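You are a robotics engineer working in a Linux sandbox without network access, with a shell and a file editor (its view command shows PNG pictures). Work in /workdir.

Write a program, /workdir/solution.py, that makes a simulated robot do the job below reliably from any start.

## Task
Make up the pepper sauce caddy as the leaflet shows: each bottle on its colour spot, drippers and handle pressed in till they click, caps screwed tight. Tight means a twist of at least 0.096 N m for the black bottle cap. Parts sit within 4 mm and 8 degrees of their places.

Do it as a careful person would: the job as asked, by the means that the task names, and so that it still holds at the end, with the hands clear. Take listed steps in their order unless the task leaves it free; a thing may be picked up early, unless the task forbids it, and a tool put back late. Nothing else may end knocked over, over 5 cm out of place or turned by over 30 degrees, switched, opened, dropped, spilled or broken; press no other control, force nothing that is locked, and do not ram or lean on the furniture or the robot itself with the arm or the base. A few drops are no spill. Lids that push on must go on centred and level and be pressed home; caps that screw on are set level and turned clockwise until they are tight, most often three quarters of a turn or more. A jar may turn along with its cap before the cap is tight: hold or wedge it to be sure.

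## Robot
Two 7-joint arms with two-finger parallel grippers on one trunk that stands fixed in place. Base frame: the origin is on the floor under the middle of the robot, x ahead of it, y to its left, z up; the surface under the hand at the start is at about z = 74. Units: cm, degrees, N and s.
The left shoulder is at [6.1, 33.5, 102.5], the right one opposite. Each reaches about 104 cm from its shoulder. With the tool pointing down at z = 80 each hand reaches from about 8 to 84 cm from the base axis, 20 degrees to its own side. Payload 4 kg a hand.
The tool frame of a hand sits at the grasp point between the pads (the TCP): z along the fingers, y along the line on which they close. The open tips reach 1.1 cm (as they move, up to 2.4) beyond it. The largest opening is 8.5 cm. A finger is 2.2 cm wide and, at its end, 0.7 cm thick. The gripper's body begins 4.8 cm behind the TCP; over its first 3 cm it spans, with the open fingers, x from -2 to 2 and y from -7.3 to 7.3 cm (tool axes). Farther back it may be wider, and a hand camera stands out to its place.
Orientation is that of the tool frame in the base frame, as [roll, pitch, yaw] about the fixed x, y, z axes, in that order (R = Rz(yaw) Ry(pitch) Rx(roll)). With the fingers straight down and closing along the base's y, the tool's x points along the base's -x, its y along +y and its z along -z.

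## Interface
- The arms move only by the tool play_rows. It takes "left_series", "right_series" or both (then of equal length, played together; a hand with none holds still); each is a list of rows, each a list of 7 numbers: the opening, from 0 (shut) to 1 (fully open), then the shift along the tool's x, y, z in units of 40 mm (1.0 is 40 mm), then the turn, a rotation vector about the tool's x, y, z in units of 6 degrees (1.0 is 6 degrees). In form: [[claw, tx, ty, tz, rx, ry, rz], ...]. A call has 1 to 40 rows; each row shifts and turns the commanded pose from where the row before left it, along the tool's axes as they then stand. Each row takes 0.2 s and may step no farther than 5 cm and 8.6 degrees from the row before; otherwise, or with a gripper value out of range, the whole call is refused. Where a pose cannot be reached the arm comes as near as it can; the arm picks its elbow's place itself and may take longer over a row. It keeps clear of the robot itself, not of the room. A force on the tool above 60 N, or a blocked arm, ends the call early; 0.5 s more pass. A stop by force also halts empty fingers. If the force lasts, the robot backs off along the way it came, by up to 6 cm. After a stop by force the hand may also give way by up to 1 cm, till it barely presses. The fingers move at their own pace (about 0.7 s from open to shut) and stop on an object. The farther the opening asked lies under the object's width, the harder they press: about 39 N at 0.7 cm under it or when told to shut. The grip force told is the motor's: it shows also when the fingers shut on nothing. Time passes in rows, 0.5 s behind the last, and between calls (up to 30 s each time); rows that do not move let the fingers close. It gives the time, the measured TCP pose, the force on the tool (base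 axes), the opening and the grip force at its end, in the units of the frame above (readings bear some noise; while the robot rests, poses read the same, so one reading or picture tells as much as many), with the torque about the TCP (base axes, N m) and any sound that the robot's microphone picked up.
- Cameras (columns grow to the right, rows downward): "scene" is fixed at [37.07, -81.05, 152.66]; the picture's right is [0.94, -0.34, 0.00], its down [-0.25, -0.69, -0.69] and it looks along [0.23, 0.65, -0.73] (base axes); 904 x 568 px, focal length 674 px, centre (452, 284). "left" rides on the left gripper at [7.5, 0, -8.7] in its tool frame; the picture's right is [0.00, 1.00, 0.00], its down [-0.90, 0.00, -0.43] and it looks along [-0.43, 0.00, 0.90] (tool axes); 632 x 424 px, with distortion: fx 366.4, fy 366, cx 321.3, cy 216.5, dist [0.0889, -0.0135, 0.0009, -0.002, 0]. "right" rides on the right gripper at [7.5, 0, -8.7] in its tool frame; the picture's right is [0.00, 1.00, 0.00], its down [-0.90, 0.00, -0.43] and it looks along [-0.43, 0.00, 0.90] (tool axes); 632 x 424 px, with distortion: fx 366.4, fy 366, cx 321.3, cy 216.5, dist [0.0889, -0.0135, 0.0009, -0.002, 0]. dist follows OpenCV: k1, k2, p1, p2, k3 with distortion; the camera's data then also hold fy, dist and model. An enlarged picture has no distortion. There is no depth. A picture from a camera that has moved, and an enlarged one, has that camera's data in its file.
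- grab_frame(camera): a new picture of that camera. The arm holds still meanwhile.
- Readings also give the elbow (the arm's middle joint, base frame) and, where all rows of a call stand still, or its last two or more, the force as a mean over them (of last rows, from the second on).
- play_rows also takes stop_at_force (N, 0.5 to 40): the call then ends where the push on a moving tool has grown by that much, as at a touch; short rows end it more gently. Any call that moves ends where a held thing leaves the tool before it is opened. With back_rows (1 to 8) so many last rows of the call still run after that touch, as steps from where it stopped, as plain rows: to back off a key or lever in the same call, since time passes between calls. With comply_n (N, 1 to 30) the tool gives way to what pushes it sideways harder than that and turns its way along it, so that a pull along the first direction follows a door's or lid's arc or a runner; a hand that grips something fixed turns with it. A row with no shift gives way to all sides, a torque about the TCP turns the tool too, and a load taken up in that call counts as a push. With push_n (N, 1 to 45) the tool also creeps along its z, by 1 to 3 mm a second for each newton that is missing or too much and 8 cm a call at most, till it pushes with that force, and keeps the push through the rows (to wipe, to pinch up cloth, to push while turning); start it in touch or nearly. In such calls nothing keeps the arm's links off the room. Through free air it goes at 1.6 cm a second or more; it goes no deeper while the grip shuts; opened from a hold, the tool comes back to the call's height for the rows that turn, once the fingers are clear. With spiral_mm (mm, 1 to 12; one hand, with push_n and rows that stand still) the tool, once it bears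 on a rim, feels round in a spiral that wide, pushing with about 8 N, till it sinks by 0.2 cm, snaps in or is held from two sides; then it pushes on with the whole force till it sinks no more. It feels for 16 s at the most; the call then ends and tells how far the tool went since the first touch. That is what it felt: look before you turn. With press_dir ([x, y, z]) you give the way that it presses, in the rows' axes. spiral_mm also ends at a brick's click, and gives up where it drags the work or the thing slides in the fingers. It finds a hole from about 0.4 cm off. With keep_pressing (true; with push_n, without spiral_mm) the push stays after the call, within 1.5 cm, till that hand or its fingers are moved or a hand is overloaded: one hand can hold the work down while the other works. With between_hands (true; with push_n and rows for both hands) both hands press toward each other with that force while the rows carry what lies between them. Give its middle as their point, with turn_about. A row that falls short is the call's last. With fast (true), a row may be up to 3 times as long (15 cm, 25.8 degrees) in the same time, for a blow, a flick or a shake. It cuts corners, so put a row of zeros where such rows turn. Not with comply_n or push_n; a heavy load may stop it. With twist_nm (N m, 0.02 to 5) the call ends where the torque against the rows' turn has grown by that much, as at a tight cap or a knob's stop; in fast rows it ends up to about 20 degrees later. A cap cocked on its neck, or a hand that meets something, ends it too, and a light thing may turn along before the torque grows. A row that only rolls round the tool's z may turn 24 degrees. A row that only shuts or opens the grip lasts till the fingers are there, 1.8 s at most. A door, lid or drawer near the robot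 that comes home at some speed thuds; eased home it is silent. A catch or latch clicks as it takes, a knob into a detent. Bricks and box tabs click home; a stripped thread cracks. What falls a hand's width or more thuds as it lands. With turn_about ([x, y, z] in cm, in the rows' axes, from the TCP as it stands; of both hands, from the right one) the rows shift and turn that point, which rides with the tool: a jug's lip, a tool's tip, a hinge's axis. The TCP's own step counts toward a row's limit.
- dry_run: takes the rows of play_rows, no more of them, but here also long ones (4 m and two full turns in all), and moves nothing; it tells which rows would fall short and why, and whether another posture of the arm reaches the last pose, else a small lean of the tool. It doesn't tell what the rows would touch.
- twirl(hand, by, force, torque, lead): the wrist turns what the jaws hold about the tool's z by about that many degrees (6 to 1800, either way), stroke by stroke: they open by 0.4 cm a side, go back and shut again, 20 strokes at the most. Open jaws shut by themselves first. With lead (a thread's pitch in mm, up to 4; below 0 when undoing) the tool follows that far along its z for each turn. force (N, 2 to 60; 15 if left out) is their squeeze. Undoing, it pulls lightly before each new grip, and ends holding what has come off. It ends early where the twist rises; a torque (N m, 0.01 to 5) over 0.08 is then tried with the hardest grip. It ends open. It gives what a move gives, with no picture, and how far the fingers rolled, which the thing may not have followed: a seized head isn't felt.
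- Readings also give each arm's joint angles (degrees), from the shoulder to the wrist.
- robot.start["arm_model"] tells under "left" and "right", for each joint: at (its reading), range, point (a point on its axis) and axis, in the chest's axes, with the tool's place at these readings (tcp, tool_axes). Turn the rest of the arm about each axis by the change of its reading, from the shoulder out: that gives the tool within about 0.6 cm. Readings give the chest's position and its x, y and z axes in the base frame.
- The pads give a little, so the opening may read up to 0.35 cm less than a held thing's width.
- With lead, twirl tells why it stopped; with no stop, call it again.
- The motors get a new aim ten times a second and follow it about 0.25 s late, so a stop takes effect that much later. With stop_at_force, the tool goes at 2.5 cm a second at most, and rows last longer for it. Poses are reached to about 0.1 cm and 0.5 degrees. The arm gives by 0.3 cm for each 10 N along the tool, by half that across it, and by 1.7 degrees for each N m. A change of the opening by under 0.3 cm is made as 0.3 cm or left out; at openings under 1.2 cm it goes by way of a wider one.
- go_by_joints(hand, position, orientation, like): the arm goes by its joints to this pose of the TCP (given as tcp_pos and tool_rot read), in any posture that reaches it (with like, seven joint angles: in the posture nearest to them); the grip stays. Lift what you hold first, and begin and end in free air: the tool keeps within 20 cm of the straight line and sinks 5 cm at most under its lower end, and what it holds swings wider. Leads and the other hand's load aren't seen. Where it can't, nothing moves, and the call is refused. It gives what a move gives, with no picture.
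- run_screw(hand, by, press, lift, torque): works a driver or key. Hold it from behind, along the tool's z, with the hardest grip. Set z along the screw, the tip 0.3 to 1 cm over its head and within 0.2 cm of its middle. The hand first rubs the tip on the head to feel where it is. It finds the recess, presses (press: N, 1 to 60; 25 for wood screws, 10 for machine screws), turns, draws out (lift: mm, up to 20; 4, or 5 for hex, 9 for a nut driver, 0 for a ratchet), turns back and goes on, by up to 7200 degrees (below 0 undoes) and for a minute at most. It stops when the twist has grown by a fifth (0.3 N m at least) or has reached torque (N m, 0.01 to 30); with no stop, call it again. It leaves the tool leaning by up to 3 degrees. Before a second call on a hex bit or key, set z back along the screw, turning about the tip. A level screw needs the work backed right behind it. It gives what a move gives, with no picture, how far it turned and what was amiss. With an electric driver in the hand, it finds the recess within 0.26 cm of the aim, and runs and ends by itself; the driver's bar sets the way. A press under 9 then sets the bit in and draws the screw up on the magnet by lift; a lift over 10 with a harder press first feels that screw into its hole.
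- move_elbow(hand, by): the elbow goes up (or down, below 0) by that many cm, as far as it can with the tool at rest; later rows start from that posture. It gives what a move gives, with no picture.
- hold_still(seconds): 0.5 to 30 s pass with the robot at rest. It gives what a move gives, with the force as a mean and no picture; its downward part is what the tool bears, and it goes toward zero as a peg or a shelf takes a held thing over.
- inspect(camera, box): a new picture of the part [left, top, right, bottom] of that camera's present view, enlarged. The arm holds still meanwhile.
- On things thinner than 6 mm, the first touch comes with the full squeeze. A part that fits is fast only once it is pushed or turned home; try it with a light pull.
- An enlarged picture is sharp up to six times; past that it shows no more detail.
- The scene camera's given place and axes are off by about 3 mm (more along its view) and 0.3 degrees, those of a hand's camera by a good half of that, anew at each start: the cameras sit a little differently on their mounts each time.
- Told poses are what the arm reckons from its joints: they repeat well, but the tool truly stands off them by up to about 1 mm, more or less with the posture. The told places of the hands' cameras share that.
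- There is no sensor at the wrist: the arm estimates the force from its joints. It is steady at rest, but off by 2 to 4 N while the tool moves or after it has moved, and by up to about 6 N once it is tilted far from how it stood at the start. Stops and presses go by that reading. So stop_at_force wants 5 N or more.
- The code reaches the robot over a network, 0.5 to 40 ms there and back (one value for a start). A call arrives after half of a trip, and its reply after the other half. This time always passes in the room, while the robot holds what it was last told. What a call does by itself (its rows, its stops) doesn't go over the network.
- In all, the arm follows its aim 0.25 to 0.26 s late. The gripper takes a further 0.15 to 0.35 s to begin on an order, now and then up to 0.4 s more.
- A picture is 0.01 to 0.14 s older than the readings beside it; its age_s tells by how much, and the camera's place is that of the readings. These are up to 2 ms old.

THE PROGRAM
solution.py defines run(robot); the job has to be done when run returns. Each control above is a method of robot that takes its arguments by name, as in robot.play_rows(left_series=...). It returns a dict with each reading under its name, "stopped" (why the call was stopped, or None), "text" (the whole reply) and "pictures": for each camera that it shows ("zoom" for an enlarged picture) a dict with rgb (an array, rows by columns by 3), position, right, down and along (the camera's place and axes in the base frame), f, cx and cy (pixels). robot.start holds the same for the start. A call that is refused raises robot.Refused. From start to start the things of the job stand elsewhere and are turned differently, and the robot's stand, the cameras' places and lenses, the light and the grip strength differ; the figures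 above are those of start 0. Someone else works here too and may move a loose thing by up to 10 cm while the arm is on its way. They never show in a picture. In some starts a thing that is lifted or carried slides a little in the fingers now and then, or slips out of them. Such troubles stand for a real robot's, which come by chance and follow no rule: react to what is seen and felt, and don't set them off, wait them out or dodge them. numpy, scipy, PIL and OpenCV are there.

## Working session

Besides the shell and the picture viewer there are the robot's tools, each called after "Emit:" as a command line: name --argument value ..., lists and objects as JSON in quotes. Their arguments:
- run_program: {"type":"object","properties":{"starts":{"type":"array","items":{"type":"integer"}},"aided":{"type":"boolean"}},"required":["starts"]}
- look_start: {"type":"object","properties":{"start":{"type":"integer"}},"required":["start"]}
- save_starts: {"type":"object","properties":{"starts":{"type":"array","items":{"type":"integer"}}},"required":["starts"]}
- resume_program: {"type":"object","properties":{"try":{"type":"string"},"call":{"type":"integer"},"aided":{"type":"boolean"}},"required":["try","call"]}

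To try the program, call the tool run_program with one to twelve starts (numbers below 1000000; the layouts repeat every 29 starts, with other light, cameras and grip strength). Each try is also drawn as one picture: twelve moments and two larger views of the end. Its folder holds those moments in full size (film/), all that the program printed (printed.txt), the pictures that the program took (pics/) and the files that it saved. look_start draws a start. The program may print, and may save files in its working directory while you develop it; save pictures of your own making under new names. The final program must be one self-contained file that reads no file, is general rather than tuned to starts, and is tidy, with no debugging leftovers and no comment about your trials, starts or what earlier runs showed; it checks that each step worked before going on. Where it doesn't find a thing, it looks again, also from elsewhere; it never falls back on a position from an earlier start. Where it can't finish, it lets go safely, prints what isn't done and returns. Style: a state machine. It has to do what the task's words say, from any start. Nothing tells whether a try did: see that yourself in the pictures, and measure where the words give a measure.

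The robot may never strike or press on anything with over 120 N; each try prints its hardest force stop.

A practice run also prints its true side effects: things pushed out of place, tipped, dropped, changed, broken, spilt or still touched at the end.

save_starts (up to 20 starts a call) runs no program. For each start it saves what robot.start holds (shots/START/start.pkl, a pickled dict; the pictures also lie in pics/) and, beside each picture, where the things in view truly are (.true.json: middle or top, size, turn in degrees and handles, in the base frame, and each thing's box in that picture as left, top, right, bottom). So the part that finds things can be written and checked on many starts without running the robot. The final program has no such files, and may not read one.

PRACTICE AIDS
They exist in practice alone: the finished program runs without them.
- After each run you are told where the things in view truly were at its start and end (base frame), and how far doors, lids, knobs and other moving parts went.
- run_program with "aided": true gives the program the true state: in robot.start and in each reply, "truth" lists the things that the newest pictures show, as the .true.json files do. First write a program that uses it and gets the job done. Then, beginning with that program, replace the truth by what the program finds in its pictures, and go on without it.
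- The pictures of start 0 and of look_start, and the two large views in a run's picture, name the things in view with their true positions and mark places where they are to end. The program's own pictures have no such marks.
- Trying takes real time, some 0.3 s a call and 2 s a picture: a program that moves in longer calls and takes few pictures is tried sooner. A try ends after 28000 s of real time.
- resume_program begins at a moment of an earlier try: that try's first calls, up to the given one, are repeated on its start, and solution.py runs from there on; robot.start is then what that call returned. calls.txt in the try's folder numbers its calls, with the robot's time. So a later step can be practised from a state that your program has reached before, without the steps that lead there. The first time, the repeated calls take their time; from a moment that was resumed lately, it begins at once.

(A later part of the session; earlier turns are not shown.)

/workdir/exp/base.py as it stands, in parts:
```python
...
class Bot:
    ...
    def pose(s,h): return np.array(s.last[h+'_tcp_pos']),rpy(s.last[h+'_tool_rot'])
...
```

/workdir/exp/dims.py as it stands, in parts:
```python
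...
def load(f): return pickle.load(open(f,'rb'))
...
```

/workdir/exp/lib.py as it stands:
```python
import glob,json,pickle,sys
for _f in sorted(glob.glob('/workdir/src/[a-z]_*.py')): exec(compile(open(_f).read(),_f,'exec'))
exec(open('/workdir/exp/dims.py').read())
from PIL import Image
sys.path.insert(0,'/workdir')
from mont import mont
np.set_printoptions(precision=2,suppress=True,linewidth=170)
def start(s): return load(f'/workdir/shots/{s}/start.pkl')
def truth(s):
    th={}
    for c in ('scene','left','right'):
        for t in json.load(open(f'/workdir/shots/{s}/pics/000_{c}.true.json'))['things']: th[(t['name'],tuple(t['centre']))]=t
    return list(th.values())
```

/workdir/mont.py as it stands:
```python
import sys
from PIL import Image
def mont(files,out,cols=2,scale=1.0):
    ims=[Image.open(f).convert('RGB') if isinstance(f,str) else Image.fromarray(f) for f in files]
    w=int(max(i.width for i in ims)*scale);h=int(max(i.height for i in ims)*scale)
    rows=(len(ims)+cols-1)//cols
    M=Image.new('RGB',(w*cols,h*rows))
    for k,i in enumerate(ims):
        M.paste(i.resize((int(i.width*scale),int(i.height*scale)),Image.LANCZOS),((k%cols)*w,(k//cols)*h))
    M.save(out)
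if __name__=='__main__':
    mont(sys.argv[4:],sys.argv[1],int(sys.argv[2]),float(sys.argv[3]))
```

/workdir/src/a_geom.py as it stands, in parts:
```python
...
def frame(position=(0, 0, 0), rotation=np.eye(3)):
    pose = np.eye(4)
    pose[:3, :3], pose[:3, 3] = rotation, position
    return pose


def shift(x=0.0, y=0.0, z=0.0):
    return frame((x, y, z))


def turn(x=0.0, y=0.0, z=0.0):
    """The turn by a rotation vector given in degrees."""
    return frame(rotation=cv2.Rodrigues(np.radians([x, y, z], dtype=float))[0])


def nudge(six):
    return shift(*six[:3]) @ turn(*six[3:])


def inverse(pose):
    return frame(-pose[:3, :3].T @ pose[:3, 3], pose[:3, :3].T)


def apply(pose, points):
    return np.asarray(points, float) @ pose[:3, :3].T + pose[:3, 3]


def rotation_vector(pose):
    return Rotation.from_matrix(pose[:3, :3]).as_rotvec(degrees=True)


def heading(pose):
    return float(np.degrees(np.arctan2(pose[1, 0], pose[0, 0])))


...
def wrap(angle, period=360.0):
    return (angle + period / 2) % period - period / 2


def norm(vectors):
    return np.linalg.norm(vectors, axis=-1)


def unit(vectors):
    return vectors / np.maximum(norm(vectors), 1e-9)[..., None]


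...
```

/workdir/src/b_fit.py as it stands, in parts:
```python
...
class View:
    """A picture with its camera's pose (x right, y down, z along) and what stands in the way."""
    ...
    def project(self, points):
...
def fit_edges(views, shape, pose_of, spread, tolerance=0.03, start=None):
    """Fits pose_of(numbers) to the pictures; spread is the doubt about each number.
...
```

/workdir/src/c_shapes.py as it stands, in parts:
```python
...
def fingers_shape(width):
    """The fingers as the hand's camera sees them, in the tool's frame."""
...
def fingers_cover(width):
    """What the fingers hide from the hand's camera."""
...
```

```bash
cd /workdir; cat > src/d_arm.py <<'E'


# ----------------------------------------------------------------------------
# One arm with its gripper and camera
# ----------------------------------------------------------------------------

TABLE = 74.0
FULL_OPENING = 8.5
DOWN = turn(y=180)


class Trouble(Exception):
    """A step did not work."""


def upright(yaw, pitch=0.0, roll=0.0):
    """The turn of a tool that points down; pitch leans it toward its camera's far side."""
    return turn(z=yaw) @ turn(x=roll, y=pitch) @ DOWN


def split(pose):
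    """A tool's turn as its lean (a level rotation vector) and its yaw."""
    axis = np.cross(Z, -pose[:3, 2])
    tilt = unit(axis) * np.degrees(np.arctan2(norm(axis), -pose[2, 2]))
    return tilt, heading(turn(*-tilt) @ pose @ DOWN)


def line(start, end, step=4.0, spin=None):
    """The poses after start on the straight way to end, in steps of at most step cm."""
    (tilt_a, yaw_a), (tilt_b, yaw_b) = split(start), split(end)
    yaw = wrap(yaw_b - yaw_a)
    if spin is not None:
        yaw = spin + wrap(yaw - spin)
    way, tilt = end[:3, 3] - start[:3, 3], tilt_b - tilt_a
    count = int(np.ceil(max(norm(way) / step, np.hypot(yaw, norm(tilt)) / min(7.8, 4 * step), 1)))
    return [shift(*start[:3, 3] + share * way) @ turn(*tilt_a + share * tilt) @ upright(yaw_a + share * yaw)
            for share in np.arange(1, count + 1) / count]


class Arm:
    def __init__(self, robot, side):
        self.robot, self.side = robot, side
        model = robot.start["arm_model"][side]
        chest = frame(robot.start["chest position"], np.array(robot.start["chest axes"]).T)
        joints = apply(chest, model["point"] + [model["tcp"]])
        self.shoulder = joints[1]
        self.upper, self.fore, self.hand = norm(np.diff(joints[[1, 3, 5, 7]], axis=0))
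        self.reach = self.upper + self.fore - 1.3
        self.roll_sense = np.sign(np.dot(model["axis"][6], model["tool_axes"][2]))
        self.outward = np.sign(self.shoulder[1])
        self.read(robot.start)
        self.aim, self.opening = self.pose, min(self.width, FULL_OPENING)
        self.lens = View(robot.start["pictures"][side])
        self.camera, self.mount = inverse(self.pose) @ self.lens.told, np.eye(4)
        self.held = None

    def read(self, reply):
        self.pose = frame(reply[self.side + "_tcp_pos"],
                          Rotation.from_euler("xyz", reply[self.side + "_tool_rot"], degrees=True).as_matrix())
        self.width = reply[self.side + "_gripper_width"]
        self.force = np.array(reply[self.side + "_ft_force"])
        self.joints = reply[self.side + "_joint angles"]
        self.stopped, self.text = reply["stopped"], reply["text"]

    def call(self, control, **arguments):
        try:
            reply = getattr(self.robot, control)(**arguments)
        except self.robot.Refused as refusal:
            raise Trouble(f"{control} was refused: {refusal}") from refusal
        if self.side + "_tcp_pos" in reply:
            self.read(reply)
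        return reply

    # Reach

    def wrist(self, pose):
        return pose[:3, 3] - self.hand * pose[:3, 2]

    def posture(self, pose):
        """With the elbow up: the stretch (cm), the upper arm's rise, the forearm's heading,
        the wrist's bend, and its twist (zero with the camera away from the elbow)."""
        way = self.wrist(pose) - self.shoulder
        stretch, ahead = norm(way), unit(way)
        along = min(self.upper, (self.upper ** 2 - self.fore ** 2 + stretch ** 2) / (2 * stretch))
        upper = along * ahead + np.sqrt(self.upper ** 2 - along ** 2) * unit(Z - ahead[2] * ahead)
        fore = unit(way - upper) @ pose[:3, :3]
        return (stretch, *np.degrees([np.arctan2(upper[2], upper[:2] @ unit(way[:2])), np.arctan2(way[1], way[0]),
                                      np.arccos(fore[2]), np.arctan2(fore[1], fore[0])]))

    def strain(self, pose):
        """How awkward a pose is: zero if easy, infinite if out of reach."""
        stretch, rise, _, bend, twist = self.posture(pose)
        if not (33 < stretch < self.reach and rise < 84 and 20 < bend < 110 and abs(twist) < 145):
            return np.inf
        beyond = [(stretch - self.reach + 4) / 3, (rise - 72) / 10, (40 - bend) / 15, (bend - 98) / 10,
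                  (abs(twist) - 100) / 35]
        return float((np.maximum(beyond, 0) ** 2).sum())

    def within_reach(self, pose):
        way = self.wrist(pose) - self.shoulder
        level = np.sqrt(max(1.0, (self.reach + 0.2) ** 2 - way[2] ** 2))
        return shift(*way[:2] * min(0.0, level / norm(way[:2]) - 1)) @ pose

    def spin_to(self, pose):
        """About how far the tool has to yaw to get there without passing the wrist's stop."""
        _, _, bearing, _, _ = self.posture(self.pose)
        _, _, new_bearing, _, new_twist = self.posture(pose)
        return new_twist + self.roll_sense * self.joints[6] + wrap(new_bearing - bearing)

    # Moves

    def miss(self):
        """How far the tool stands from where it was sent (cm, degrees)."""
        off = inverse(self.aim) @ self.pose
        return float(norm(off[:3, 3])), float(norm(rotation_vector(off)))

    def follow(self, path, **options):
        """Plays the poses as rows. Tells whether the call ran to its end."""
        steps = [inverse(a) @ b for a, b in zip([self.aim] + path, path)]
        rows = [[float(v) for v in (self.opening / FULL_OPENING, *s[:3, 3] / 4, *rotation_vector(s) / 6)]
                for s in steps]
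        self.aim = path[-1]
        for first in range(0, len(rows), 40):
            self.call("play_rows", **{self.side + "_series": rows[first:first + 40]}, **options)
            if self.stopped:
                self.aim = self.pose
                return False
        if "push_n" in options:
            self.aim = self.pose
        return True

    def go(self, path, **options):
        """Follows a path through free air to its end."""
        if not self.follow(path, **options):
            raise Trouble(f"the {self.side} arm was stopped: {self.stopped}")
        for second_try in (False, True):
            distance, angle = self.miss()
            if distance < 0.25 and angle < 1.2:
                return
            self.aim = self.pose
            if second_try or distance > 3 or angle > 10 or not self.follow(line(self.aim, path[-1], 1.0)):
                raise Trouble(f"the {self.side} arm fell short by {distance:.1f} cm and {angle:.0f} degrees")

    def move(self, pose, step=3.0, **options):
        self.go(line(self.aim, pose, step), **options)

    def settle(self, pose, point, tolerance=0.04):
        """Corrects the aim until a point that rides with the tool is level with its place at this pose."""
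        self.move(pose, 1.0)
        for _ in range(4):
            off = apply(pose, point) - apply(self.pose, point)
            if norm(off[:2]) < tolerance:
                return
            self.follow([shift(*0.8 * off[:2]) @ self.aim])

    def set_opening(self, width):
        self.opening = float(np.clip(width, 0, FULL_OPENING))
        self.follow([self.aim])

    def heard(self, sound):
        return sound in self.text.lower()

    # Pictures

    def covered(self, view):
        """Marks what this hand and its load hide in a view."""
        view.blockers.append((fingers_cover(self.width), self.pose, 0.15))
        if self.held:
            view.blockers.append((self.held.kind.shape, self.held.pose, 0.1))
        return view

    def look(self, points=None):
        """A picture from the hand; given points, it is enlarged round them."""
        if points is None:
            picture = self.call("grab_frame", camera=self.side)["pictures"][self.side]
        else:
            self.lens.pose, size = self.pose @ self.camera @ self.mount, self.lens.size
            pixels = np.clip(self.lens.project(points), 0, size)
            half = np.clip(((np.ptp(pixels, axis=0) + 16) / size).max(), 1 / 6, 1) * size / 2
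            middle = np.clip((pixels.min(0) + pixels.max(0)) / 2, half, size - half)
            box = [int(v) for v in (*middle - half, *middle + half)]
            picture = self.call("inspect", camera=self.side, box=box)["pictures"]["zoom"]
        return self.covered(View(picture, self.mount))

    def calibrate(self):
        """Finds how the camera truly sits on its mount from the fingers in its first picture."""
        view = View(self.robot.start["pictures"][self.side])
        numbers, support, _ = fit_edges([view], fingers_shape(self.width),
                                        lambda n: view.told @ inverse(self.camera @ nudge(n)), [0.17] * 6, 0.02)
        if support > 0.5:
            self.mount = nudge(numbers)
        return self.covered(View(self.robot.start["pictures"][self.side], self.mount))
E
python3 - <<'E'
exec(open('/workdir/exp/lib.py').read())
class R: pass
for s in range(15):
    r=R(); r.start=start(s)
    o=[]
    for side in('left','right'):
        a=Arm(r,side); a.calibrate()
        o.append(f"{np.round(a.posture(a.pose))} j {a.joints[1],a.joints[5],-a.roll_sense*a.joints[6]} cam {(a.camera@a.mount)[:3,3]}")
    print(s,*o)
print(a.upper,a.fore,a.hand,a.shoulder)
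print(upright(0,20)[:3,:3], split(upright(30,20)))
E
```

```text
0 [  56.   71.  -30.   80. -150.] j (21.8, 81.5, np.float64(-139.7)) cam [ 7.68  0.11 -8.85] [ 55.  74.  10.  79. 170.] j (28.2, 84.4, np.float64(146.2)) cam [ 7.29  0.04 -8.71]
1 [  53.   82.  -20.   83. -160.] j (10.2, 83.3, np.float64(-155.0)) cam [ 7.36 -0.04 -8.84] [ 59.  77.  25.  92. 155.] j (16.9, 92.7, np.float64(145.1)) cam [ 7.53  0.07 -8.91]
2 [  55.   81.  -21.   88. -159.] j (9.4, 87.7, np.float64(-156.8)) cam [ 7.52 -0.01 -8.72] [ 57.  78.  24.  89. 156.] j (15.1, 89.4, np.float64(147.8)) cam [ 7.5  -0.03 -8.68]
3 [  56.   82.  -20.   90. -160.] j (10.1, 90.5, np.float64(-154.6)) cam [ 7.62 -0.07 -8.75] [ 55.  76.  26.  82. 154.] j (17.9, 83.0, np.float64(143.8)) cam [ 7.71 -0.07 -8.97]
4 [ 58.  73.   6.  87. 174.] j (25.2, 91.6, np.float64(152.2)) cam [ 7.72  0.09 -9.2 ] [ 55.  71.  30.  76. 150.] j (22.5, 77.3, np.float64(139.0)) cam [ 7.53 -0.11 -8.84]
5 [  54.   79.  -22.   83. -158.] j (19.4, 85.3, np.float64(-140.8)) cam [ 7.65 -0.01 -8.9 ] [ 54.  79.  23.  83. 157.] j (14.7, 83.7, np.float64(148.1)) cam [ 7.51  0.09 -8.57]
6 [  53.   78.  -23.   80. -157.] j (14.8, 80.2, np.float64(-148.3)) cam [ 7.54 -0.   -8.82] [ 54.  81.  21.  84. 159.] j (20.8, 87.5, np.float64(139.2)) cam [ 7.49 -0.08 -8.58]
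7 [  57.   71.  -14.   81. -166.] j (25.6, 83.2, np.float64(-149.9)) cam [ 7.51 -0.05 -8.72] [ 54.  78.  24.  81. 156.] j (17.0, 82.5, np.float64(144.6)) cam [ 7.44  0.22 -8.81]
8 [  53.   78.  -23.   79. -157.] j (15.0, 79.1, np.float64(-148.5)) cam [ 7.7   0.05 -8.89] [ 54.  82.  19.  85. 161.] j (10.7, 85.6, np.float64(153.8)) cam [ 7.69  0.09 -9.02]
9 [ 51.  84.   4.  81. 176.] j (34.6, 92.8, np.float64(-144.4)) cam [ 7.53 -0.04 -8.7 ] [  60.   68.  -30.   86. -150.] j (24.4, 88.0, np.float64(-136.7)) cam [ 7.69 -0.11 -8.7 ]
10 [ 58.  67.   9.  80. 171.] j (29.0, 84.5, np.float64(150.4)) cam [ 7.28 -0.02 -8.62] [ 57.  80.  39.  91. 141.] j (10.2, 91.3, np.float64(141.7)) cam [ 7.48  0.09 -8.81]
11 [  53.   78.  -24.   79. -156.] j (15.0, 79.3, np.float64(-148.6)) cam [ 7.55 -0.06 -8.79] [ 53.  78.  23.  79. 157.] j (19.3, 81.3, np.float64(141.3)) cam [ 7.61  0.18 -9.15]
12 [  58.   66.  -19.   80. -161.] j (30.3, 82.6, np.float64(-143.9)) cam [ 7.59 -0.15 -8.8 ] [ 57.  66.  19.  77. 161.] j (29.7, 79.8, np.float64(145.1)) cam [ 7.62 -0.05 -9.12]
13 [  52.   86.  -15.   84. -165.] j (-30.6, 93.6, np.float64(-129.1)) cam [ 7.73  0.27 -8.57] [ 54.  74.  43.  77. 137.] j (16.5, 77.1, np.float64(135.5)) cam [ 7.61 -0.02 -8.57]
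14 [  54.   83.   -0.   86. -180.] j (20.0, 91.1, np.float64(155.1)) cam [ 7.4  -0.11 -8.51] [ 61.  67.  34.  87. 146.] j (23.8, 87.7, np.float64(140.6)) cam [ 7.61  0.04 -8.69]
42.076133511154694 31.440170792896023 30.95001292406892 [  6.19 -33.5  102.48]
[[-0.94  0.   -0.34]
 [ 0.    1.    0.  ]
 [ 0.34  0.   -0.94]] (array([-10.  ,  17.32,   0.  ]), 29.999999999999993)
```

```bash
cd /workdir; sed -i 's/pitch leans it toward its camera.s far side/pitch swings the fingers toward the camera'"'"'s side/' src/d_arm.py
cat > build.py <<'E'
"usage: build.py [dev files...]  -> solution.py (src/*.py, then the dev files)"
import glob,sys
parts=sorted(glob.glob('/workdir/src/[a-z]_*.py'))+sys.argv[1:]
open('/workdir/solution.py','w').write(''.join(open(p).read() for p in parts))
compile(open('/workdir/solution.py').read(),'solution.py','exec')
E
cat > exp/s1.py <<'E'


import pickle
def viewpoint(arm,target,yaw,pitch,distance):
    pose=upright(yaw,pitch); cam=pose@arm.camera
    return shift(*np.array(target)-distance*cam[:3,2]-cam[:3,3])@pose
VIEWS=[("right",58,-30,-40,0,48),("right",62,-28,-140,20,46),("right",52,-40,70,0,42),
       ("left",60,2,20,0,48),("left",66,0,150,22,44),("left",58,30,40,0,48),("left",62,28,140,20,46),("left",52,40,-70,0,42)]
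def run(robot):
    arms={s:Arm(robot,s) for s in("left","right")}
    out=dict(views=[],truth={})
    def note(r):
        for t in r.get("truth",[]): out["truth"][(t["name"],tuple(t["centre"]))]=t
    note(robot.start)
    for a in arms.values():
        a.calibrate(); out["views"].append((robot.start["pictures"][a.side],a.mount,a.pose,a.width))
    for side,x,y,yaw,pitch,d in VIEWS:
        a=arms[side]; pose=viewpoint(a,(x,y,TABLE),yaw,pitch,d)
        try:
            if a.joints[1]<0:
                j=a.joints
                a.call("go_by_joints",hand=side,position=[float(v) for v in pose[:3,3]],orientation=[float(v) for v in Rotation.from_matrix(pose[:3,:3]).as_euler("xyz",degrees=True)],like=[0,25,0,80,0,80,j[6]])
                a.aim=a.pose; print("gbj",j,a.joints,a.stopped)
        except Trouble as e: print(e)
        try: a.go(line(a.aim,pose,4.5,a.spin_to(pose)))
        except Trouble as e: print(e, a.text[-400:])
        r=a.call("grab_frame",camera=side); note(r)
        out["views"].append((r["pictures"][side],a.mount,a.pose,a.width))
        if np.abs(a.posture(pose)[4]+a.roll_sense*a.joints[6])>20 or a.joints[1]<5: print(side,np.round(a.posture(pose)),a.joints)
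    print(a.text.split("\n")[0])
    pickle.dump(out,open("survey.pkl","wb"))
E
python3 build.py exp/s1.py; python3 - <<'E'
exec(open('/workdir/exp/lib.py').read()); exec(open('/workdir/exp/s1.py').read())
class R: pass
r=R(); r.start=start(0)
arms={s:Arm(r,s) for s in("left","right")}
for side,x,y,yaw,pitch,d in VIEWS:
    a=arms[side]; pose=viewpoint(a,(x,y,TABLE),yaw,pitch,d); print(side,pose[:3,3],(pose@a.camera)[:3,3],np.round(a.posture(pose)),round(a.strain(pose),2))
E
```

```text
right [ 48.03 -21.61 108.54] [ 42.13 -16.77 117.32] [ 57.  73.  16.  84. 124.] 0.49
right [ 62.2  -27.86 108.93] [ 65.33 -25.12 119.79] [60. 66. -1. 70. 45.] 0.0
right [ 48.4  -49.81 103.13] [ 45.87 -57.01 111.91] [ 56.  69. -21.  76. -89.] 0.0
left [ 47.78  -2.45 108.66] [ 40.65  -5.1  117.35] [  66.   56.  -41.   94. -119.] 0.3
left [ 64.98   0.58 107.01] [ 68.31  -1.28 117.92] [ 65.  54. -29.  66.  -1.] 0.0
left [ 48.04  21.64 108.66] [ 42.24  16.71 117.35] [  57.   73.  -16.   84. -124.] 0.49
left [ 62.13  27.89 109.03] [ 65.37  25.24 119.79] [ 60.  67.   1.  70. -45.] 0.0
left [ 48.44  49.8  103.24] [ 45.79  56.94 111.93] [55. 69. 21. 76. 89.] 0.0
```

Emit:
run_program --starts '[0,1,2,3,4,5,6,7,9,11,12,13]' --aided true

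```text
start 0: the program ran to its end; ended at 27 s after 16 calls; force stops 0; side effects: none; picture: runs/006_start0/film.png
truly, at the start (base frame, cm): gift caddy middle [51.1, -21.5, 76.6], turned -168.0 degrees; long pale divider middle [73.3, 18.0, 76.6], turned -86.0 degrees; short dark divider middle [77.8, 18.3, 76.6], turned -86.0 degrees; red sauce bottle middle [52.6, 28.5, 79.6], turned -19.0 degrees; yellow sauce bottle middle [60.7, 28.6, 79.6], turned 17.0 degrees; green sauce bottle middle [58.2, 16.8, 79.6], turned -74.0 degrees; brown sauce bottle middle [63.6, -2.3, 79.6], turned 6.0 degrees; white dripper middle [79.2, -44.6, 75.0], turned 40.0 degrees; black bottle cap middle [74.2, -26.8, 75.6], turned 90.0 degrees; white dripper middle [65.8, -20.3, 75.0], turned -119.0 degrees; black bottle cap middle [58.2, -40.7, 75.6], turned 31.0 degrees; white dripper middle [76.8, -21.2, 75.0], turned -129.0 degrees; black bottle cap middle [58.8, -47.2, 75.6], turned -39.0 degrees; white dripper middle [59.1, -35.4, 75.0], turned -75.0 degrees; black bottle cap middle [71.0, -12.3, 75.6], turned 70.0 degrees; caddy handle middle [82.3, 18.6, 82.3], turned -86.0 degrees
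truly, at the end (base frame, cm): gift caddy middle [51.1, -21.5, 76.6], turned -168.0 degrees; long pale divider middle [73.3, 18.0, 76.6], turned -86.0 degrees; short dark divider middle [77.8, 18.3, 76.6], turned -86.0 degrees; red sauce bottle middle [52.6, 28.5, 79.6], turned -19.0 degrees; yellow sauce bottle middle [60.7, 28.6, 79.6], turned 17.0 degrees; green sauce bottle middle [58.2, 16.8, 79.6], turned -74.0 degrees; white dripper middle [79.2, -44.6, 75.0], turned 40.0 degrees; black bottle cap middle [74.2, -26.8, 75.6], turned 90.0 degrees; white dripper middle [65.8, -20.3, 75.0], turned -119.0 degrees; black bottle cap middle [58.2, -40.7, 75.6], turned 31.0 degrees; white dripper middle [76.8, -21.2, 75.0], turned -129.0 degrees; black bottle cap middle [58.8, -47.2, 75.6], turned -39.0 degrees; white dripper middle [59.1, -35.4, 75.0], turned -75.0 degrees; black bottle cap middle [71.0, -12.3, 75.6], turned 70.0 degrees; caddy handle middle [82.3, 18.6, 82.3], turned -86.0 degrees; dripper rack middle [65.0, -37.0, 74.6], turned -90.0 degrees
clock: 26.5

start 1: the program ran to its end; ended at 27 s after 16 calls; force stops 0; side effects: none; picture: runs/006_start1/film.png
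truly, at the start (base frame, cm): gift caddy middle [53.3, -12.7, 76.6], turned 180.0 degrees; long pale divider middle [63.3, 13.5, 76.6], turned -89.0 degrees; short dark divider middle [67.8, 13.6, 76.6], turned -89.0 degrees; red sauce bottle middle [54.7, 35.0, 79.6], turned -77.0 degrees; yellow sauce bottle middle [80.3, 8.3, 79.6], turned -142.0 degrees; green sauce bottle middle [78.3, 0.8, 79.6], turned -85.0 degrees; brown sauce bottle middle [53.6, 5.6, 79.6], turned -116.0 degrees; white dripper middle [60.2, -52.0, 75.0], turned 72.0 degrees; black bottle cap middle [77.3, -18.3, 75.6], turned 11.0 degrees; white dripper middle [72.2, -17.0, 75.0], turned 42.0 degrees; black bottle cap middle [54.7, -27.3, 75.6], turned 143.0 degrees; white dripper middle [84.7, -42.4, 75.0], turned -61.0 degrees; black bottle cap middle [67.5, -3.0, 75.6], turned 103.0 degrees; white dripper middle [72.0, -51.5, 75.0], turned -124.0 degrees; black bottle cap middle [78.4, -27.6, 75.6], turned 154.0 degrees; caddy handle middle [72.3, 13.7, 82.3], turned -89.0 degrees
truly, at the end (base frame, cm): gift caddy middle [53.3, -12.7, 76.6], turned 180.0 degrees; long pale divider middle [63.3, 13.5, 76.6], turned -89.0 degrees; short dark divider middle [67.8, 13.6, 76.6], turned -89.0 degrees; red sauce bottle middle [54.7, 35.0, 79.6], turned -77.0 degrees; yellow sauce bottle middle [80.3, 8.3, 79.6], turned -142.0 degrees; green sauce bottle middle [78.3, 0.8, 79.6], turned -85.0 degrees; brown sauce bottle middle [53.6, 5.6, 79.6], turned -116.0 degrees; white dripper middle [60.2, -52.0, 75.0], turned 72.0 degrees; black bottle cap middle [77.3, -18.3, 75.6], turned 11.0 degrees; white dripper middle [72.2, -17.0, 75.0], turned 42.0 degrees; black bottle cap middle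 [54.7, -27.3, 75.6], turned 143.0 degrees; white dripper middle [84.7, -42.4, 75.0], turned -61.0 degrees; black bottle cap middle [67.5, -3.0, 75.6], turned 103.0 degrees; white dripper middle [72.0, -51.5, 75.0], turned -124.0 degrees; black bottle cap middle [78.4, -27.6, 75.6], turned 154.0 degrees; caddy handle middle [72.3, 13.7, 82.3], turned -89.0 degrees
clock: 27.2

start 2: the program ran to its end; ended at 27 s after 16 calls; force stops 0; side effects: none; picture: runs/006_start2/film.png
truly, at the start (base frame, cm): gift caddy middle [64.3, -8.7, 76.6], turned 179.0 degrees; long pale divider middle [63.3, 26.6, 76.6], turned -96.0 degrees; short dark divider middle [67.8, 26.2, 76.6], turned -96.0 degrees; red sauce bottle middle [69.5, 9.0, 79.6], turned -96.0 degrees; yellow sauce bottle middle [44.7, 8.3, 79.6], turned 136.0 degrees; green sauce bottle middle [54.7, 7.7, 79.6], turned 13.0 degrees; brown sauce bottle middle [55.7, 44.5, 79.6], turned -106.0 degrees; white dripper middle [69.9, 2.7, 75.0], turned 97.0 degrees; black bottle cap middle [58.3, -41.5, 75.6], turned -154.0 degrees; white dripper middle [38.4, -39.2, 75.0], turned 157.0 degrees; black bottle cap middle [52.6, 0.9, 75.6], turned -80.0 degrees; white dripper middle [77.0, -44.6, 75.0], turned 66.0 degrees; black bottle cap middle [54.0, -27.9, 75.6], turned -65.0 degrees; white dripper middle [51.9, -18.8, 75.0], turned -136.0 degrees; black bottle cap middle [46.5, -20.6, 75.6], turned 157.0 degrees; caddy handle middle [72.3, 25.7, 82.3], turned -96.0 degrees
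truly, at the end (base frame, cm): gift caddy middle [64.3, -8.7, 76.6], turned 179.0 degrees; long pale divider middle [63.3, 26.6, 76.6], turned -96.0 degrees; short dark divider middle [67.8, 26.2, 76.6], turned -96.0 degrees; red sauce bottle middle [69.5, 9.0, 79.6], turned -96.0 degrees; yellow sauce bottle middle [44.7, 8.3, 79.6], turned 136.0 degrees; green sauce bottle middle [54.7, 7.7, 79.6], turned 13.0 degrees; brown sauce bottle middle [55.7, 44.5, 79.6], turned -106.0 degrees; white dripper middle [69.9, 2.7, 75.0], turned 97.0 degrees; black bottle cap middle [58.3, -41.5, 75.6], turned -154.0 degrees; white dripper middle [38.4, -39.2, 75.0], turned 157.0 degrees; black bottle cap middle [52.6, 0.9, 75.6], turned -80.0 degrees; white dripper middle [77.0, -44.6, 75.0], turned 66.0 degrees; black bottle cap middle [54.0, -27.9, 75.6], turned -65.0 degrees; white dripper middle [51.9, -18.8, 75.0], turned -136.0 degrees; black bottle cap middle [46.5, -20.6, 75.6], turned 157.0 degrees; caddy handle middle [72.3, 25.7, 82.3], turned -96.0 degrees
clock: 26.9

start 3: the program ran to its end; ended at 28 s after 16 calls; force stops 0; side effects: none; picture: runs/006_start3/film.png
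truly, at the start (base frame, cm): gift caddy middle [64.2, -2.0, 76.6], turned -115.0 degrees; long pale divider middle [56.7, 20.6, 76.6], turned -57.0 degrees; short dark divider middle [60.5, 23.0, 76.6], turned -57.0 degrees; red sauce bottle middle [39.9, 5.1, 79.6], turned 14.0 degrees; yellow sauce bottle middle [59.4, 44.5, 79.6], turned 40.0 degrees; green sauce bottle middle [52.2, -17.6, 79.6], turned 74.0 degrees; brown sauce bottle middle [31.2, 26.4, 79.6], turned -105.0 degrees; white dripper middle [59.9, -18.6, 75.0], turned 122.0 degrees; black bottle cap middle [46.2, -43.1, 75.6], turned 126.0 degrees; white dripper middle [51.5, -8.4, 75.0], turned -159.0 degrees; black bottle cap middle [72.2, -25.3, 75.6], turned -165.0 degrees; white dripper middle [73.5, -37.5, 75.0], turned 4.0 degrees; black bottle cap middle [74.3, -32.7, 75.6], turned -177.0 degrees; white dripper middle [74.6, -43.2, 75.0], turned -6.0 degrees; black bottle cap middle [58.5, -50.7, 75.6], turned 93.0 degrees; caddy handle middle [64.2, 25.5, 82.3], turned -57.0 degrees
truly, at the end (base frame, cm): gift caddy middle [64.2, -2.0, 76.6], turned -115.0 degrees; long pale divider middle [56.7, 20.6, 76.6], turned -57.0 degrees; short dark divider middle [60.5, 23.0, 76.6], turned -57.0 degrees; red sauce bottle middle [39.9, 5.1, 79.6], turned 14.0 degrees; yellow sauce bottle middle [59.4, 44.5, 79.6], turned 40.0 degrees; green sauce bottle middle [52.2, -17.6, 79.6], turned 74.0 degrees; brown sauce bottle middle [31.2, 26.4, 79.6], turned -105.0 degrees; white dripper middle [59.9, -18.6, 75.0], turned 122.0 degrees; black bottle cap middle [46.2, -43.1, 75.6], turned 126.0 degrees; white dripper middle [51.5, -8.4, 75.0], turned -159.0 degrees; black bottle cap middle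 [72.2, -25.3, 75.6], turned -165.0 degrees; white dripper middle [73.5, -37.5, 75.0], turned 4.0 degrees; black bottle cap middle [74.3, -32.7, 75.6], turned -177.0 degrees; white dripper middle [74.6, -43.2, 75.0], turned -6.0 degrees; black bottle cap middle [58.5, -50.7, 75.6], turned 93.0 degrees; caddy handle middle [64.2, 25.5, 82.3], turned -57.0 degrees
clock: 28.4

start 4: the program ran to its end; ended at 35 s after 17 calls; force stops 0; side effects: none; picture: runs/006_start4/film.png
truly, at the start (base frame, cm): gift caddy middle [53.1, 1.9, 76.6], turned -87.0 degrees; long pale divider middle [73.1, 31.4, 76.6], turned -104.0 degrees; short dark divider middle [77.5, 30.3, 76.6], turned -104.0 degrees; red sauce bottle middle [72.9, 15.2, 79.6], turned 12.0 degrees; yellow sauce bottle middle [46.7, 43.5, 79.6], turned 72.0 degrees; green sauce bottle middle [42.6, 23.8, 79.6], turned 12.0 degrees; brown sauce bottle middle [47.8, 32.1, 79.6], turned -72.0 degrees; white dripper middle [70.2, -3.4, 75.0], turned 0.0 degrees; black bottle cap middle [44.2, -11.3, 75.6], turned -117.0 degrees; white dripper middle [73.7, 7.0, 75.0], turned 119.0 degrees; black bottle cap middle [54.2, -11.5, 75.6], turned -21.0 degrees; white dripper middle [59.2, -11.6, 75.0], turned 27.0 degrees; black bottle cap middle [62.9, 6.2, 75.6], turned -107.0 degrees; white dripper middle [75.8, -3.4, 75.0], turned 121.0 degrees; black bottle cap middle [55.8, -33.5, 75.6], turned 36.0 degrees; caddy handle middle [81.8, 29.2, 82.3], turned -104.0 degrees
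truly, at the end (base frame, cm): gift caddy middle [53.1, 1.9, 76.6], turned -87.0 degrees; long pale divider middle [73.1, 31.4, 76.6], turned -104.0 degrees; short dark divider middle [77.5, 30.3, 76.6], turned -104.0 degrees; red sauce bottle middle [72.9, 15.2, 79.6], turned 12.0 degrees; yellow sauce bottle middle [46.7, 43.5, 79.6], turned 72.0 degrees; green sauce bottle middle [42.6, 23.8, 79.6], turned 12.0 degrees; brown sauce bottle middle [47.8, 32.1, 79.6], turned -72.0 degrees; white dripper middle [70.2, -3.4, 75.0], turned 0.0 degrees; black bottle cap middle [44.2, -11.3, 75.6], turned -117.0 degrees; white dripper middle [73.7, 7.0, 75.0], turned 119.0 degrees; black bottle cap middle [54.2, -11.5, 75.6], turned -21.0 degrees; white dripper middle [59.2, -11.6, 75.0], turned 27.0 degrees; black bottle cap middle [62.9, 6.2, 75.6], turned -107.0 degrees; white dripper middle [75.8, -3.4, 75.0], turned 121.0 degrees; black bottle cap middle [55.8, -33.5, 75.6], turned 36.0 degrees; caddy handle middle [81.8, 29.2, 82.3], turned -104.0 degrees
clock: 35.2

start 5: the program ran to its end; ended at 27 s after 16 calls; force stops 0; side effects: none; picture: runs/006_start5/film.png
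truly, at the start (base frame, cm): gift caddy middle [73.4, -7.3, 76.6], turned -178.0 degrees; long pale divider middle [74.9, 23.2, 76.6], turned -78.0 degrees; short dark divider middle [79.3, 24.1, 76.6], turned -78.0 degrees; red sauce bottle middle [66.7, 8.4, 79.6], turned -124.0 degrees; yellow sauce bottle middle [60.5, 25.6, 79.6], turned -34.0 degrees; green sauce bottle middle [60.3, -1.5, 79.6], turned 13.0 degrees; brown sauce bottle middle [50.0, 6.2, 79.6], turned 170.0 degrees; white dripper middle [53.7, -5.7, 75.0], turned 89.0 degrees; black bottle cap middle [55.9, -26.8, 75.6], turned 10.0 degrees; white dripper middle [63.9, -18.4, 75.0], turned -59.0 degrees; black bottle cap middle [44.5, -38.6, 75.6], turned 124.0 degrees; white dripper middle [50.6, -35.4, 75.0], turned 14.0 degrees; black bottle cap middle [69.0, -18.1, 75.6], turned 138.0 degrees; white dripper middle [75.1, -31.3, 75.0], turned 58.0 degrees; black bottle cap middle [78.1, -45.0, 75.6], turned -32.0 degrees; caddy handle middle [83.7, 25.0, 82.3], turned -78.0 degrees
truly, at the end (base frame, cm): gift caddy middle [73.4, -7.3, 76.6], turned -178.0 degrees; long pale divider middle [74.9, 23.2, 76.6], turned -78.0 degrees; short dark divider middle [79.3, 24.1, 76.6], turned -78.0 degrees; red sauce bottle middle [66.7, 8.4, 79.6], turned -124.0 degrees; yellow sauce bottle middle [60.5, 25.6, 79.6], turned -34.0 degrees; green sauce bottle middle [60.3, -1.5, 79.6], turned 13.0 degrees; brown sauce bottle middle [50.0, 6.2, 79.6], turned 170.0 degrees; white dripper middle [53.7, -5.7, 75.0], turned 89.0 degrees; black bottle cap middle [55.9, -26.8, 75.6], turned 10.0 degrees; white dripper middle [63.9, -18.4, 75.0], turned -59.0 degrees; black bottle cap middle [44.5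, -38.6, 75.6], turned 124.0 degrees; white dripper middle [50.6, -35.4, 75.0], turned 14.0 degrees; black bottle cap middle [69.0, -18.1, 75.6], turned 138.0 degrees; white dripper middle [75.1, -31.3, 75.0], turned 58.0 degrees; black bottle cap middle [78.1, -45.0, 75.6], turned -32.0 degrees; caddy handle middle [83.7, 25.0, 82.3], turned -78.0 degrees
clock: 26.8

start 6: the program ran to its end; ended at 28 s after 16 calls; force stops 0; side effects: none; picture: runs/006_start6/film.png
truly, at the start (base frame, cm): gift caddy middle [52.5, -10.8, 76.6], turned -177.0 degrees; long pale divider middle [64.5, 27.6, 76.6], turned -118.0 degrees; short dark divider middle [68.4, 25.5, 76.6], turned -118.0 degrees; red sauce bottle middle [50.4, 17.6, 79.6], turned 7.0 degrees; yellow sauce bottle middle [65.4, 3.2, 79.6], turned -70.0 degrees; green sauce bottle middle [87.1, 16.9, 79.6], turned -128.0 degrees; brown sauce bottle middle [51.7, 25.1, 79.6], turned 102.0 degrees; white dripper middle [76.7, -9.9, 75.0], turned 86.0 degrees; black bottle cap middle [56.6, -37.7, 75.6], turned 14.0 degrees; white dripper middle [59.1, -20.5, 75.0], turned 21.0 degrees; black bottle cap middle [60.0, -45.5, 75.6], turned -100.0 degrees; white dripper middle [74.3, -4.8, 75.0], turned 91.0 degrees; black bottle cap middle [66.1, -9.4, 75.6], turned -92.0 degrees; white dripper middle [56.2, -31.2, 75.0], turned -71.0 degrees; black bottle cap middle [43.3, -42.9, 75.6], turned -43.0 degrees; caddy handle middle [72.4, 23.4, 82.3], turned -118.0 degrees
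truly, at the end (base frame, cm): gift caddy middle [52.5, -10.8, 76.6], turned -177.0 degrees; long pale divider middle [64.5, 27.6, 76.6], turned -118.0 degrees; short dark divider middle [68.4, 25.5, 76.6], turned -118.0 degrees; red sauce bottle middle [50.4, 17.6, 79.6], turned 7.0 degrees; yellow sauce bottle middle [65.4, 3.2, 79.6], turned -70.0 degrees; green sauce bottle middle [87.1, 16.9, 79.6], turned -128.0 degrees; brown sauce bottle middle [51.7, 25.1, 79.6], turned 102.0 degrees; white dripper middle [76.7, -9.9, 75.0], turned 86.0 degrees; black bottle cap middle [56.6, -37.7, 75.6], turned 14.0 degrees; white dripper middle [59.1, -20.5, 75.0], turned 21.0 degrees; black bottle cap middle [60.0, -45.5, 75.6], turned -100.0 degrees; white dripper middle [74.3, -4.8, 75.0], turned 91.0 degrees; black bottle cap middle [66.1, -9.4, 75.6], turned -92.0 degrees; white dripper middle [56.2, -31.2, 75.0], turned -71.0 degrees; black bottle cap middle [43.3, -42.9, 75.6], turned -43.0 degrees; caddy handle middle [72.4, 23.4, 82.3], turned -118.0 degrees
clock: 28.3

start 7: the program ran to its end; ended at 27 s after 16 calls; force stops 0; side effects: none; picture: runs/006_start7/film.png
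truly, at the start (base frame, cm): gift caddy middle [48.1, 5.1, 76.6], turned -55.0 degrees; long pale divider middle [53.9, 29.6, 76.6], turned -99.0 degrees; short dark divider middle [58.3, 28.9, 76.6], turned -99.0 degrees; red sauce bottle middle [76.4, 11.2, 79.6], turned -98.0 degrees; yellow sauce bottle middle [81.3, 23.3, 79.6], turned 150.0 degrees; green sauce bottle middle [43.3, 21.4, 79.6], turned 6.0 degrees; brown sauce bottle middle [69.5, -8.5, 79.6], turned -72.0 degrees; white dripper middle [39.4, -33.5, 75.0], turned -119.0 degrees; black bottle cap middle [41.8, -9.7, 75.6], turned -105.0 degrees; white dripper middle [67.5, -23.9, 75.0], turned -117.0 degrees; black bottle cap middle [73.0, -15.8, 75.6], turned 79.0 degrees; white dripper middle [38.1, -26.4, 75.0], turned -46.0 degrees; black bottle cap middle [62.5, 0.6, 75.6], turned 27.0 degrees; white dripper middle [44.1, -37.5, 75.0], turned 167.0 degrees; black bottle cap middle [70.4, -1.8, 75.6], turned -161.0 degrees; caddy handle middle [62.8, 28.3, 82.3], turned -99.0 degrees
truly, at the end (base frame, cm): gift caddy middle [48.1, 5.1, 76.6], turned -55.0 degrees; long pale divider middle [53.9, 29.6, 76.6], turned -99.0 degrees; short dark divider middle [58.3, 28.9, 76.6], turned -99.0 degrees; red sauce bottle middle [76.4, 11.2, 79.6], turned -98.0 degrees; yellow sauce bottle middle [81.3, 23.3, 79.6], turned 150.0 degrees; green sauce bottle middle [43.3, 21.4, 79.6], turned 6.0 degrees; brown sauce bottle middle [69.5, -8.5, 79.6], turned -72.0 degrees; white dripper middle [39.4, -33.5, 75.0], turned -119.0 degrees; black bottle cap middle [41.8, -9.7, 75.6], turned -105.0 degrees; white dripper middle [67.5, -23.9, 75.0], turned -117.0 degrees; black bottle cap middle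 [73.0, -15.8, 75.6], turned 79.0 degrees; white dripper middle [38.1, -26.4, 75.0], turned -46.0 degrees; black bottle cap middle [62.5, 0.6, 75.6], turned 27.0 degrees; white dripper middle [44.1, -37.5, 75.0], turned 167.0 degrees; black bottle cap middle [70.4, -1.8, 75.6], turned -161.0 degrees; caddy handle middle [62.8, 28.3, 82.3], turned -99.0 degrees
clock: 27.0

start 9: the program ran to its end; ended at 35 s after 17 calls; force stops 0; side effects: none; picture: runs/006_start9/film.png
truly, at the start (base frame, cm): gift caddy middle [46.1, 17.2, 76.6], turned 79.0 degrees; long pale divider middle [63.3, 12.0, 76.6], turned -53.0 degrees; short dark divider middle [66.8, 14.8, 76.6], turned -53.0 degrees; red sauce bottle middle [55.3, 31.0, 79.6], turned 159.0 degrees; yellow sauce bottle middle [82.9, 20.4, 79.6], turned -153.0 degrees; green sauce bottle middle [83.6, 3.7, 79.6], turned -72.0 degrees; brown sauce bottle middle [44.9, 44.3, 79.6], turned 101.0 degrees; white dripper middle [76.0, -8.5, 75.0], turned -74.0 degrees; black bottle cap middle [73.1, -14.9, 75.6], turned -92.0 degrees; white dripper middle [68.4, -3.7, 75.0], turned -45.0 degrees; black bottle cap middle [79.8, -16.3, 75.6], turned 99.0 degrees; white dripper middle [75.6, -29.5, 75.0], turned 33.0 degrees; black bottle cap middle [57.9, -38.8, 75.6], turned 4.0 degrees; white dripper middle [70.1, -42.2, 75.0], turned 163.0 degrees; black bottle cap middle [56.5, -8.9, 75.6], turned 35.0 degrees; caddy handle middle [70.4, 17.5, 82.3], turned -53.0 degrees
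truly, at the end (base frame, cm): gift caddy middle [46.1, 17.2, 76.6], turned 79.0 degrees; long pale divider middle [63.3, 12.0, 76.6], turned -53.0 degrees; short dark divider middle [66.8, 14.8, 76.6], turned -53.0 degrees; red sauce bottle middle [55.3, 31.0, 79.6], turned 159.0 degrees; yellow sauce bottle middle [82.9, 20.4, 79.6], turned -153.0 degrees; green sauce bottle middle [83.6, 3.7, 79.6], turned -72.0 degrees; brown sauce bottle middle [44.9, 44.3, 79.6], turned 101.0 degrees; white dripper middle [76.0, -8.5, 75.0], turned -74.0 degrees; black bottle cap middle [73.1, -14.9, 75.6], turned -92.0 degrees; white dripper middle [68.4, -3.7, 75.0], turned -45.0 degrees; black bottle cap middle [79.8, -16.3, 75.6], turned 99.0 degrees; white dripper middle [75.6, -29.5, 75.0], turned 33.0 degrees; black bottle cap middle [57.9, -38.8, 75.6], turned 4.0 degrees; white dripper middle [70.1, -42.2, 75.0], turned 163.0 degrees; black bottle cap middle [56.5, -8.9, 75.6], turned 35.0 degrees; caddy handle middle [70.4, 17.5, 82.3], turned -53.0 degrees
left [  67.   55.  -40.   95. -120.] [18.0, 44.5, -62.0, 50.6, 39.0, 101.6, 97.8]
left [  58.   72.  -15.   84. -125.] [-25.4, 31.0, -70.5, 77.7, 29.0, 90.5, 98.5]
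clock: 35.1

start 11: the program ran to its end; ended at 28 s after 16 calls; force stops 0; side effects: none; picture: runs/006_start11/film.png
truly, at the start (base frame, cm): gift caddy middle [52.5, -4.4, 76.6], turned -16.0 degrees; long pale divider middle [62.7, 25.6, 76.6], turned -105.0 degrees; short dark divider middle [67.1, 24.4, 76.6], turned -105.0 degrees; red sauce bottle middle [51.0, 34.0, 79.6], turned 44.0 degrees; yellow sauce bottle middle [45.9, 27.3, 79.6], turned -177.0 degrees; green sauce bottle middle [39.2, 14.6, 79.6], turned 132.0 degrees; brown sauce bottle middle [81.8, 27.4, 79.6], turned 74.0 degrees; white dripper middle [50.0, 8.3, 75.0], turned 166.0 degrees; black bottle cap middle [67.7, -25.9, 75.6], turned -45.0 degrees; white dripper middle [67.7, -9.1, 75.0], turned -72.0 degrees; black bottle cap middle [29.9, -35.0, 75.6], turned 174.0 degrees; black bottle cap middle [69.4, -31.1, 75.6], turned -6.0 degrees; white dripper middle [47.1, -17.6, 75.0], turned 148.0 degrees; black bottle cap middle [44.2, -35.7, 75.6], turned 22.0 degrees; caddy handle middle [71.4, 23.2, 82.3], turned -105.0 degrees; dripper rack middle [60.0, -32.0, 74.6], turned -90.0 degrees
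truly, at the end (base frame, cm): gift caddy middle [52.5, -4.4, 76.6], turned -16.0 degrees; long pale divider middle [62.7, 25.6, 76.6], turned -105.0 degrees; short dark divider middle [67.1, 24.4, 76.6], turned -105.0 degrees; red sauce bottle middle [51.0, 34.0, 79.6], turned 44.0 degrees; yellow sauce bottle middle [45.9, 27.3, 79.6], turned -177.0 degrees; green sauce bottle middle [39.2, 14.6, 79.6], turned 132.0 degrees; brown sauce bottle middle [81.8, 27.4, 79.6], turned 74.0 degrees; white dripper middle [50.0, 8.3, 75.0], turned 166.0 degrees; black bottle cap middle [67.7, -25.9, 75.6], turned -45.0 degrees; white dripper middle [67.7, -9.1, 75.0], turned -72.0 degrees; black bottle cap middle [29.9, -35.0, 75.6], turned 174.0 degrees; white dripper middle [67.8, -43.1, 75.0], turned 77.0 degrees; black bottle cap middle [69.4, -31.1, 75.6], turned -6.0 degrees; white dripper middle [47.1, -17.6, 75.0], turned 148.0 degrees; black bottle cap middle [44.2, -35.7, 75.6], turned 22.0 degrees; caddy handle middle [71.4, 23.2, 82.3], turned -105.0 degrees
clock: 28.5

start 12: the program ran to its end; ended at 27 s after 16 calls; force stops 0; side effects: none; picture: runs/006_start12/film.png
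truly, at the start (base frame, cm): gift caddy middle [48.6, -7.2, 76.6], turned -132.0 degrees; long pale divider middle [60.6, 17.9, 76.6], turned -94.0 degrees; short dark divider middle [65.1, 17.7, 76.6], turned -94.0 degrees; red sauce bottle middle [80.3, 23.2, 79.6], turned -151.0 degrees; yellow sauce bottle middle [38.9, 40.7, 79.6], turned 104.0 degrees; green sauce bottle middle [70.0, 35.2, 79.6], turned -7.0 degrees; brown sauce bottle middle [56.5, 41.9, 79.6], turned 34.0 degrees; white dripper middle [52.6, 6.9, 75.0], turned -6.0 degrees; black bottle cap middle [52.2, -51.5, 75.6], turned 162.0 degrees; white dripper middle [54.3, -28.9, 75.0], turned -4.0 degrees; black bottle cap middle [68.2, -10.2, 75.6], turned -172.0 degrees; white dripper middle [71.4, -19.8, 75.0], turned 169.0 degrees; black bottle cap middle [70.2, -42.2, 75.6], turned 39.0 degrees; white dripper middle [69.2, -15.0, 75.0], turned -70.0 degrees; black bottle cap middle [44.5, -23.2, 75.6], turned -95.0 degrees; caddy handle middle [69.6, 17.4, 82.3], turned -94.0 degrees
truly, at the end (base frame, cm): gift caddy middle [48.6, -7.2, 76.6], turned -132.0 degrees; long pale divider middle [60.6, 17.9, 76.6], turned -94.0 degrees; short dark divider middle [65.1, 17.7, 76.6], turned -94.0 degrees; red sauce bottle middle [80.3, 23.2, 79.6], turned -151.0 degrees; yellow sauce bottle middle [38.9, 40.7, 79.6], turned 104.0 degrees; green sauce bottle middle [70.0, 35.2, 79.6], turned -7.0 degrees; brown sauce bottle middle [56.5, 41.9, 79.6], turned 34.0 degrees; white dripper middle [52.6, 6.9, 75.0], turned -6.0 degrees; black bottle cap middle [52.2, -51.5, 75.6], turned 162.0 degrees; white dripper middle [54.3, -28.9, 75.0], turned -4.0 degrees; black bottle cap middle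 [68.2, -10.2, 75.6], turned -172.0 degrees; white dripper middle [71.4, -19.8, 75.0], turned 169.0 degrees; black bottle cap middle [70.2, -42.2, 75.6], turned 39.0 degrees; white dripper middle [69.2, -15.0, 75.0], turned -70.0 degrees; black bottle cap middle [44.5, -23.2, 75.6], turned -95.0 degrees; caddy handle middle [69.6, 17.4, 82.3], turned -94.0 degrees
clock: 26.7

start 13: the program ran to its end; ended at 32 s after 17 calls; force stops 0; side effects: none; picture: runs/006_start13/film.png
truly, at the start (base frame, cm): gift caddy middle [51.3, 6.6, 76.6], turned 123.0 degrees; long pale divider middle [59.9, 36.3, 76.6], turned -114.0 degrees; short dark divider middle [64.0, 34.5, 76.6], turned -114.0 degrees; red sauce bottle middle [75.7, 11.5, 79.6], turned 141.0 degrees; yellow sauce bottle middle [73.5, 49.9, 79.6], turned -13.0 degrees; green sauce bottle middle [78.9, 3.0, 79.6], turned 133.0 degrees; brown sauce bottle middle [44.4, 44.1, 79.6], turned -15.0 degrees; white dripper middle [82.7, -16.5, 75.0], turned 78.0 degrees; black bottle cap middle [72.5, -11.1, 75.6], turned -64.0 degrees; white dripper middle [50.2, -7.2, 75.0], turned -39.0 degrees; black bottle cap middle [60.1, -35.3, 75.6], turned -100.0 degrees; white dripper middle [58.0, -16.3, 75.0], turned 5.0 degrees; black bottle cap middle [68.1, 4.0, 75.6], turned -66.0 degrees; white dripper middle [72.9, -24.4, 75.0], turned 27.0 degrees; black bottle cap middle [36.6, -21.8, 75.6], turned -165.0 degrees; caddy handle middle [68.1, 32.7, 82.3], turned -114.0 degrees
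truly, at the end (base frame, cm): gift caddy middle [51.3, 6.6, 76.6], turned 123.0 degrees; long pale divider middle [59.9, 36.3, 76.6], turned -114.0 degrees; short dark divider middle [64.0, 34.5, 76.6], turned -114.0 degrees; red sauce bottle middle [75.7, 11.5, 79.6], turned 141.0 degrees; yellow sauce bottle middle [73.5, 49.9, 79.6], turned -13.0 degrees; green sauce bottle middle [78.9, 3.0, 79.6], turned 133.0 degrees; brown sauce bottle middle [44.4, 44.1, 79.6], turned -15.0 degrees; white dripper middle [82.7, -16.5, 75.0], turned 78.0 degrees; black bottle cap middle [72.5, -11.1, 75.6], turned -64.0 degrees; white dripper middle [50.2, -7.2, 75.0], turned -39.0 degrees; black bottle cap middle [60.1, -35.3, 75.6], turned -100.0 degrees; white dripper middle [58.0, -16.3, 75.0], turned 5.0 degrees; black bottle cap middle [68.1, 4.0, 75.6], turned -66.0 degrees; white dripper middle [72.9, -24.4, 75.0], turned 27.0 degrees; black bottle cap middle [36.6, -21.8, 75.6], turned -165.0 degrees; caddy handle middle [68.1, 32.7, 82.3], turned -114.0 degrees
right [ 55.  69. -22.  76. -88.] [16.1, 29.8, 62.4, 84.0, -26.3, 82.1, -63.4]
gbj [128.8, -30.6, 77.8, 92.9, 30.0, 93.6, 129.1] [27.8, 36.4, -29.5, 52.0, 17.1, 95.0, 109.3] None
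clock: 32.3
```

```bash
cd /workdir; cat >> exp/lib.py <<'E'
def survey_views(s):
    d=load(glob.glob(f'/workdir/runs/*_start{s}/survey.pkl')[0]); out=[]
    for p,m,T,w in d['views']:
        v=View(p,m); v.blockers.append((fingers_cover(w),T,0.15)); out.append(v)
    return out,list(d['truth'].values())
E
python3 - <<'E'
exec(open('/workdir/exp/lib.py').read())
vs,tr=survey_views(1)
mont([v.rgb.astype(np.uint8) for v in vs[1:]],'tmp/a.png',3,0.85)
E
```

```text
(no output)
```

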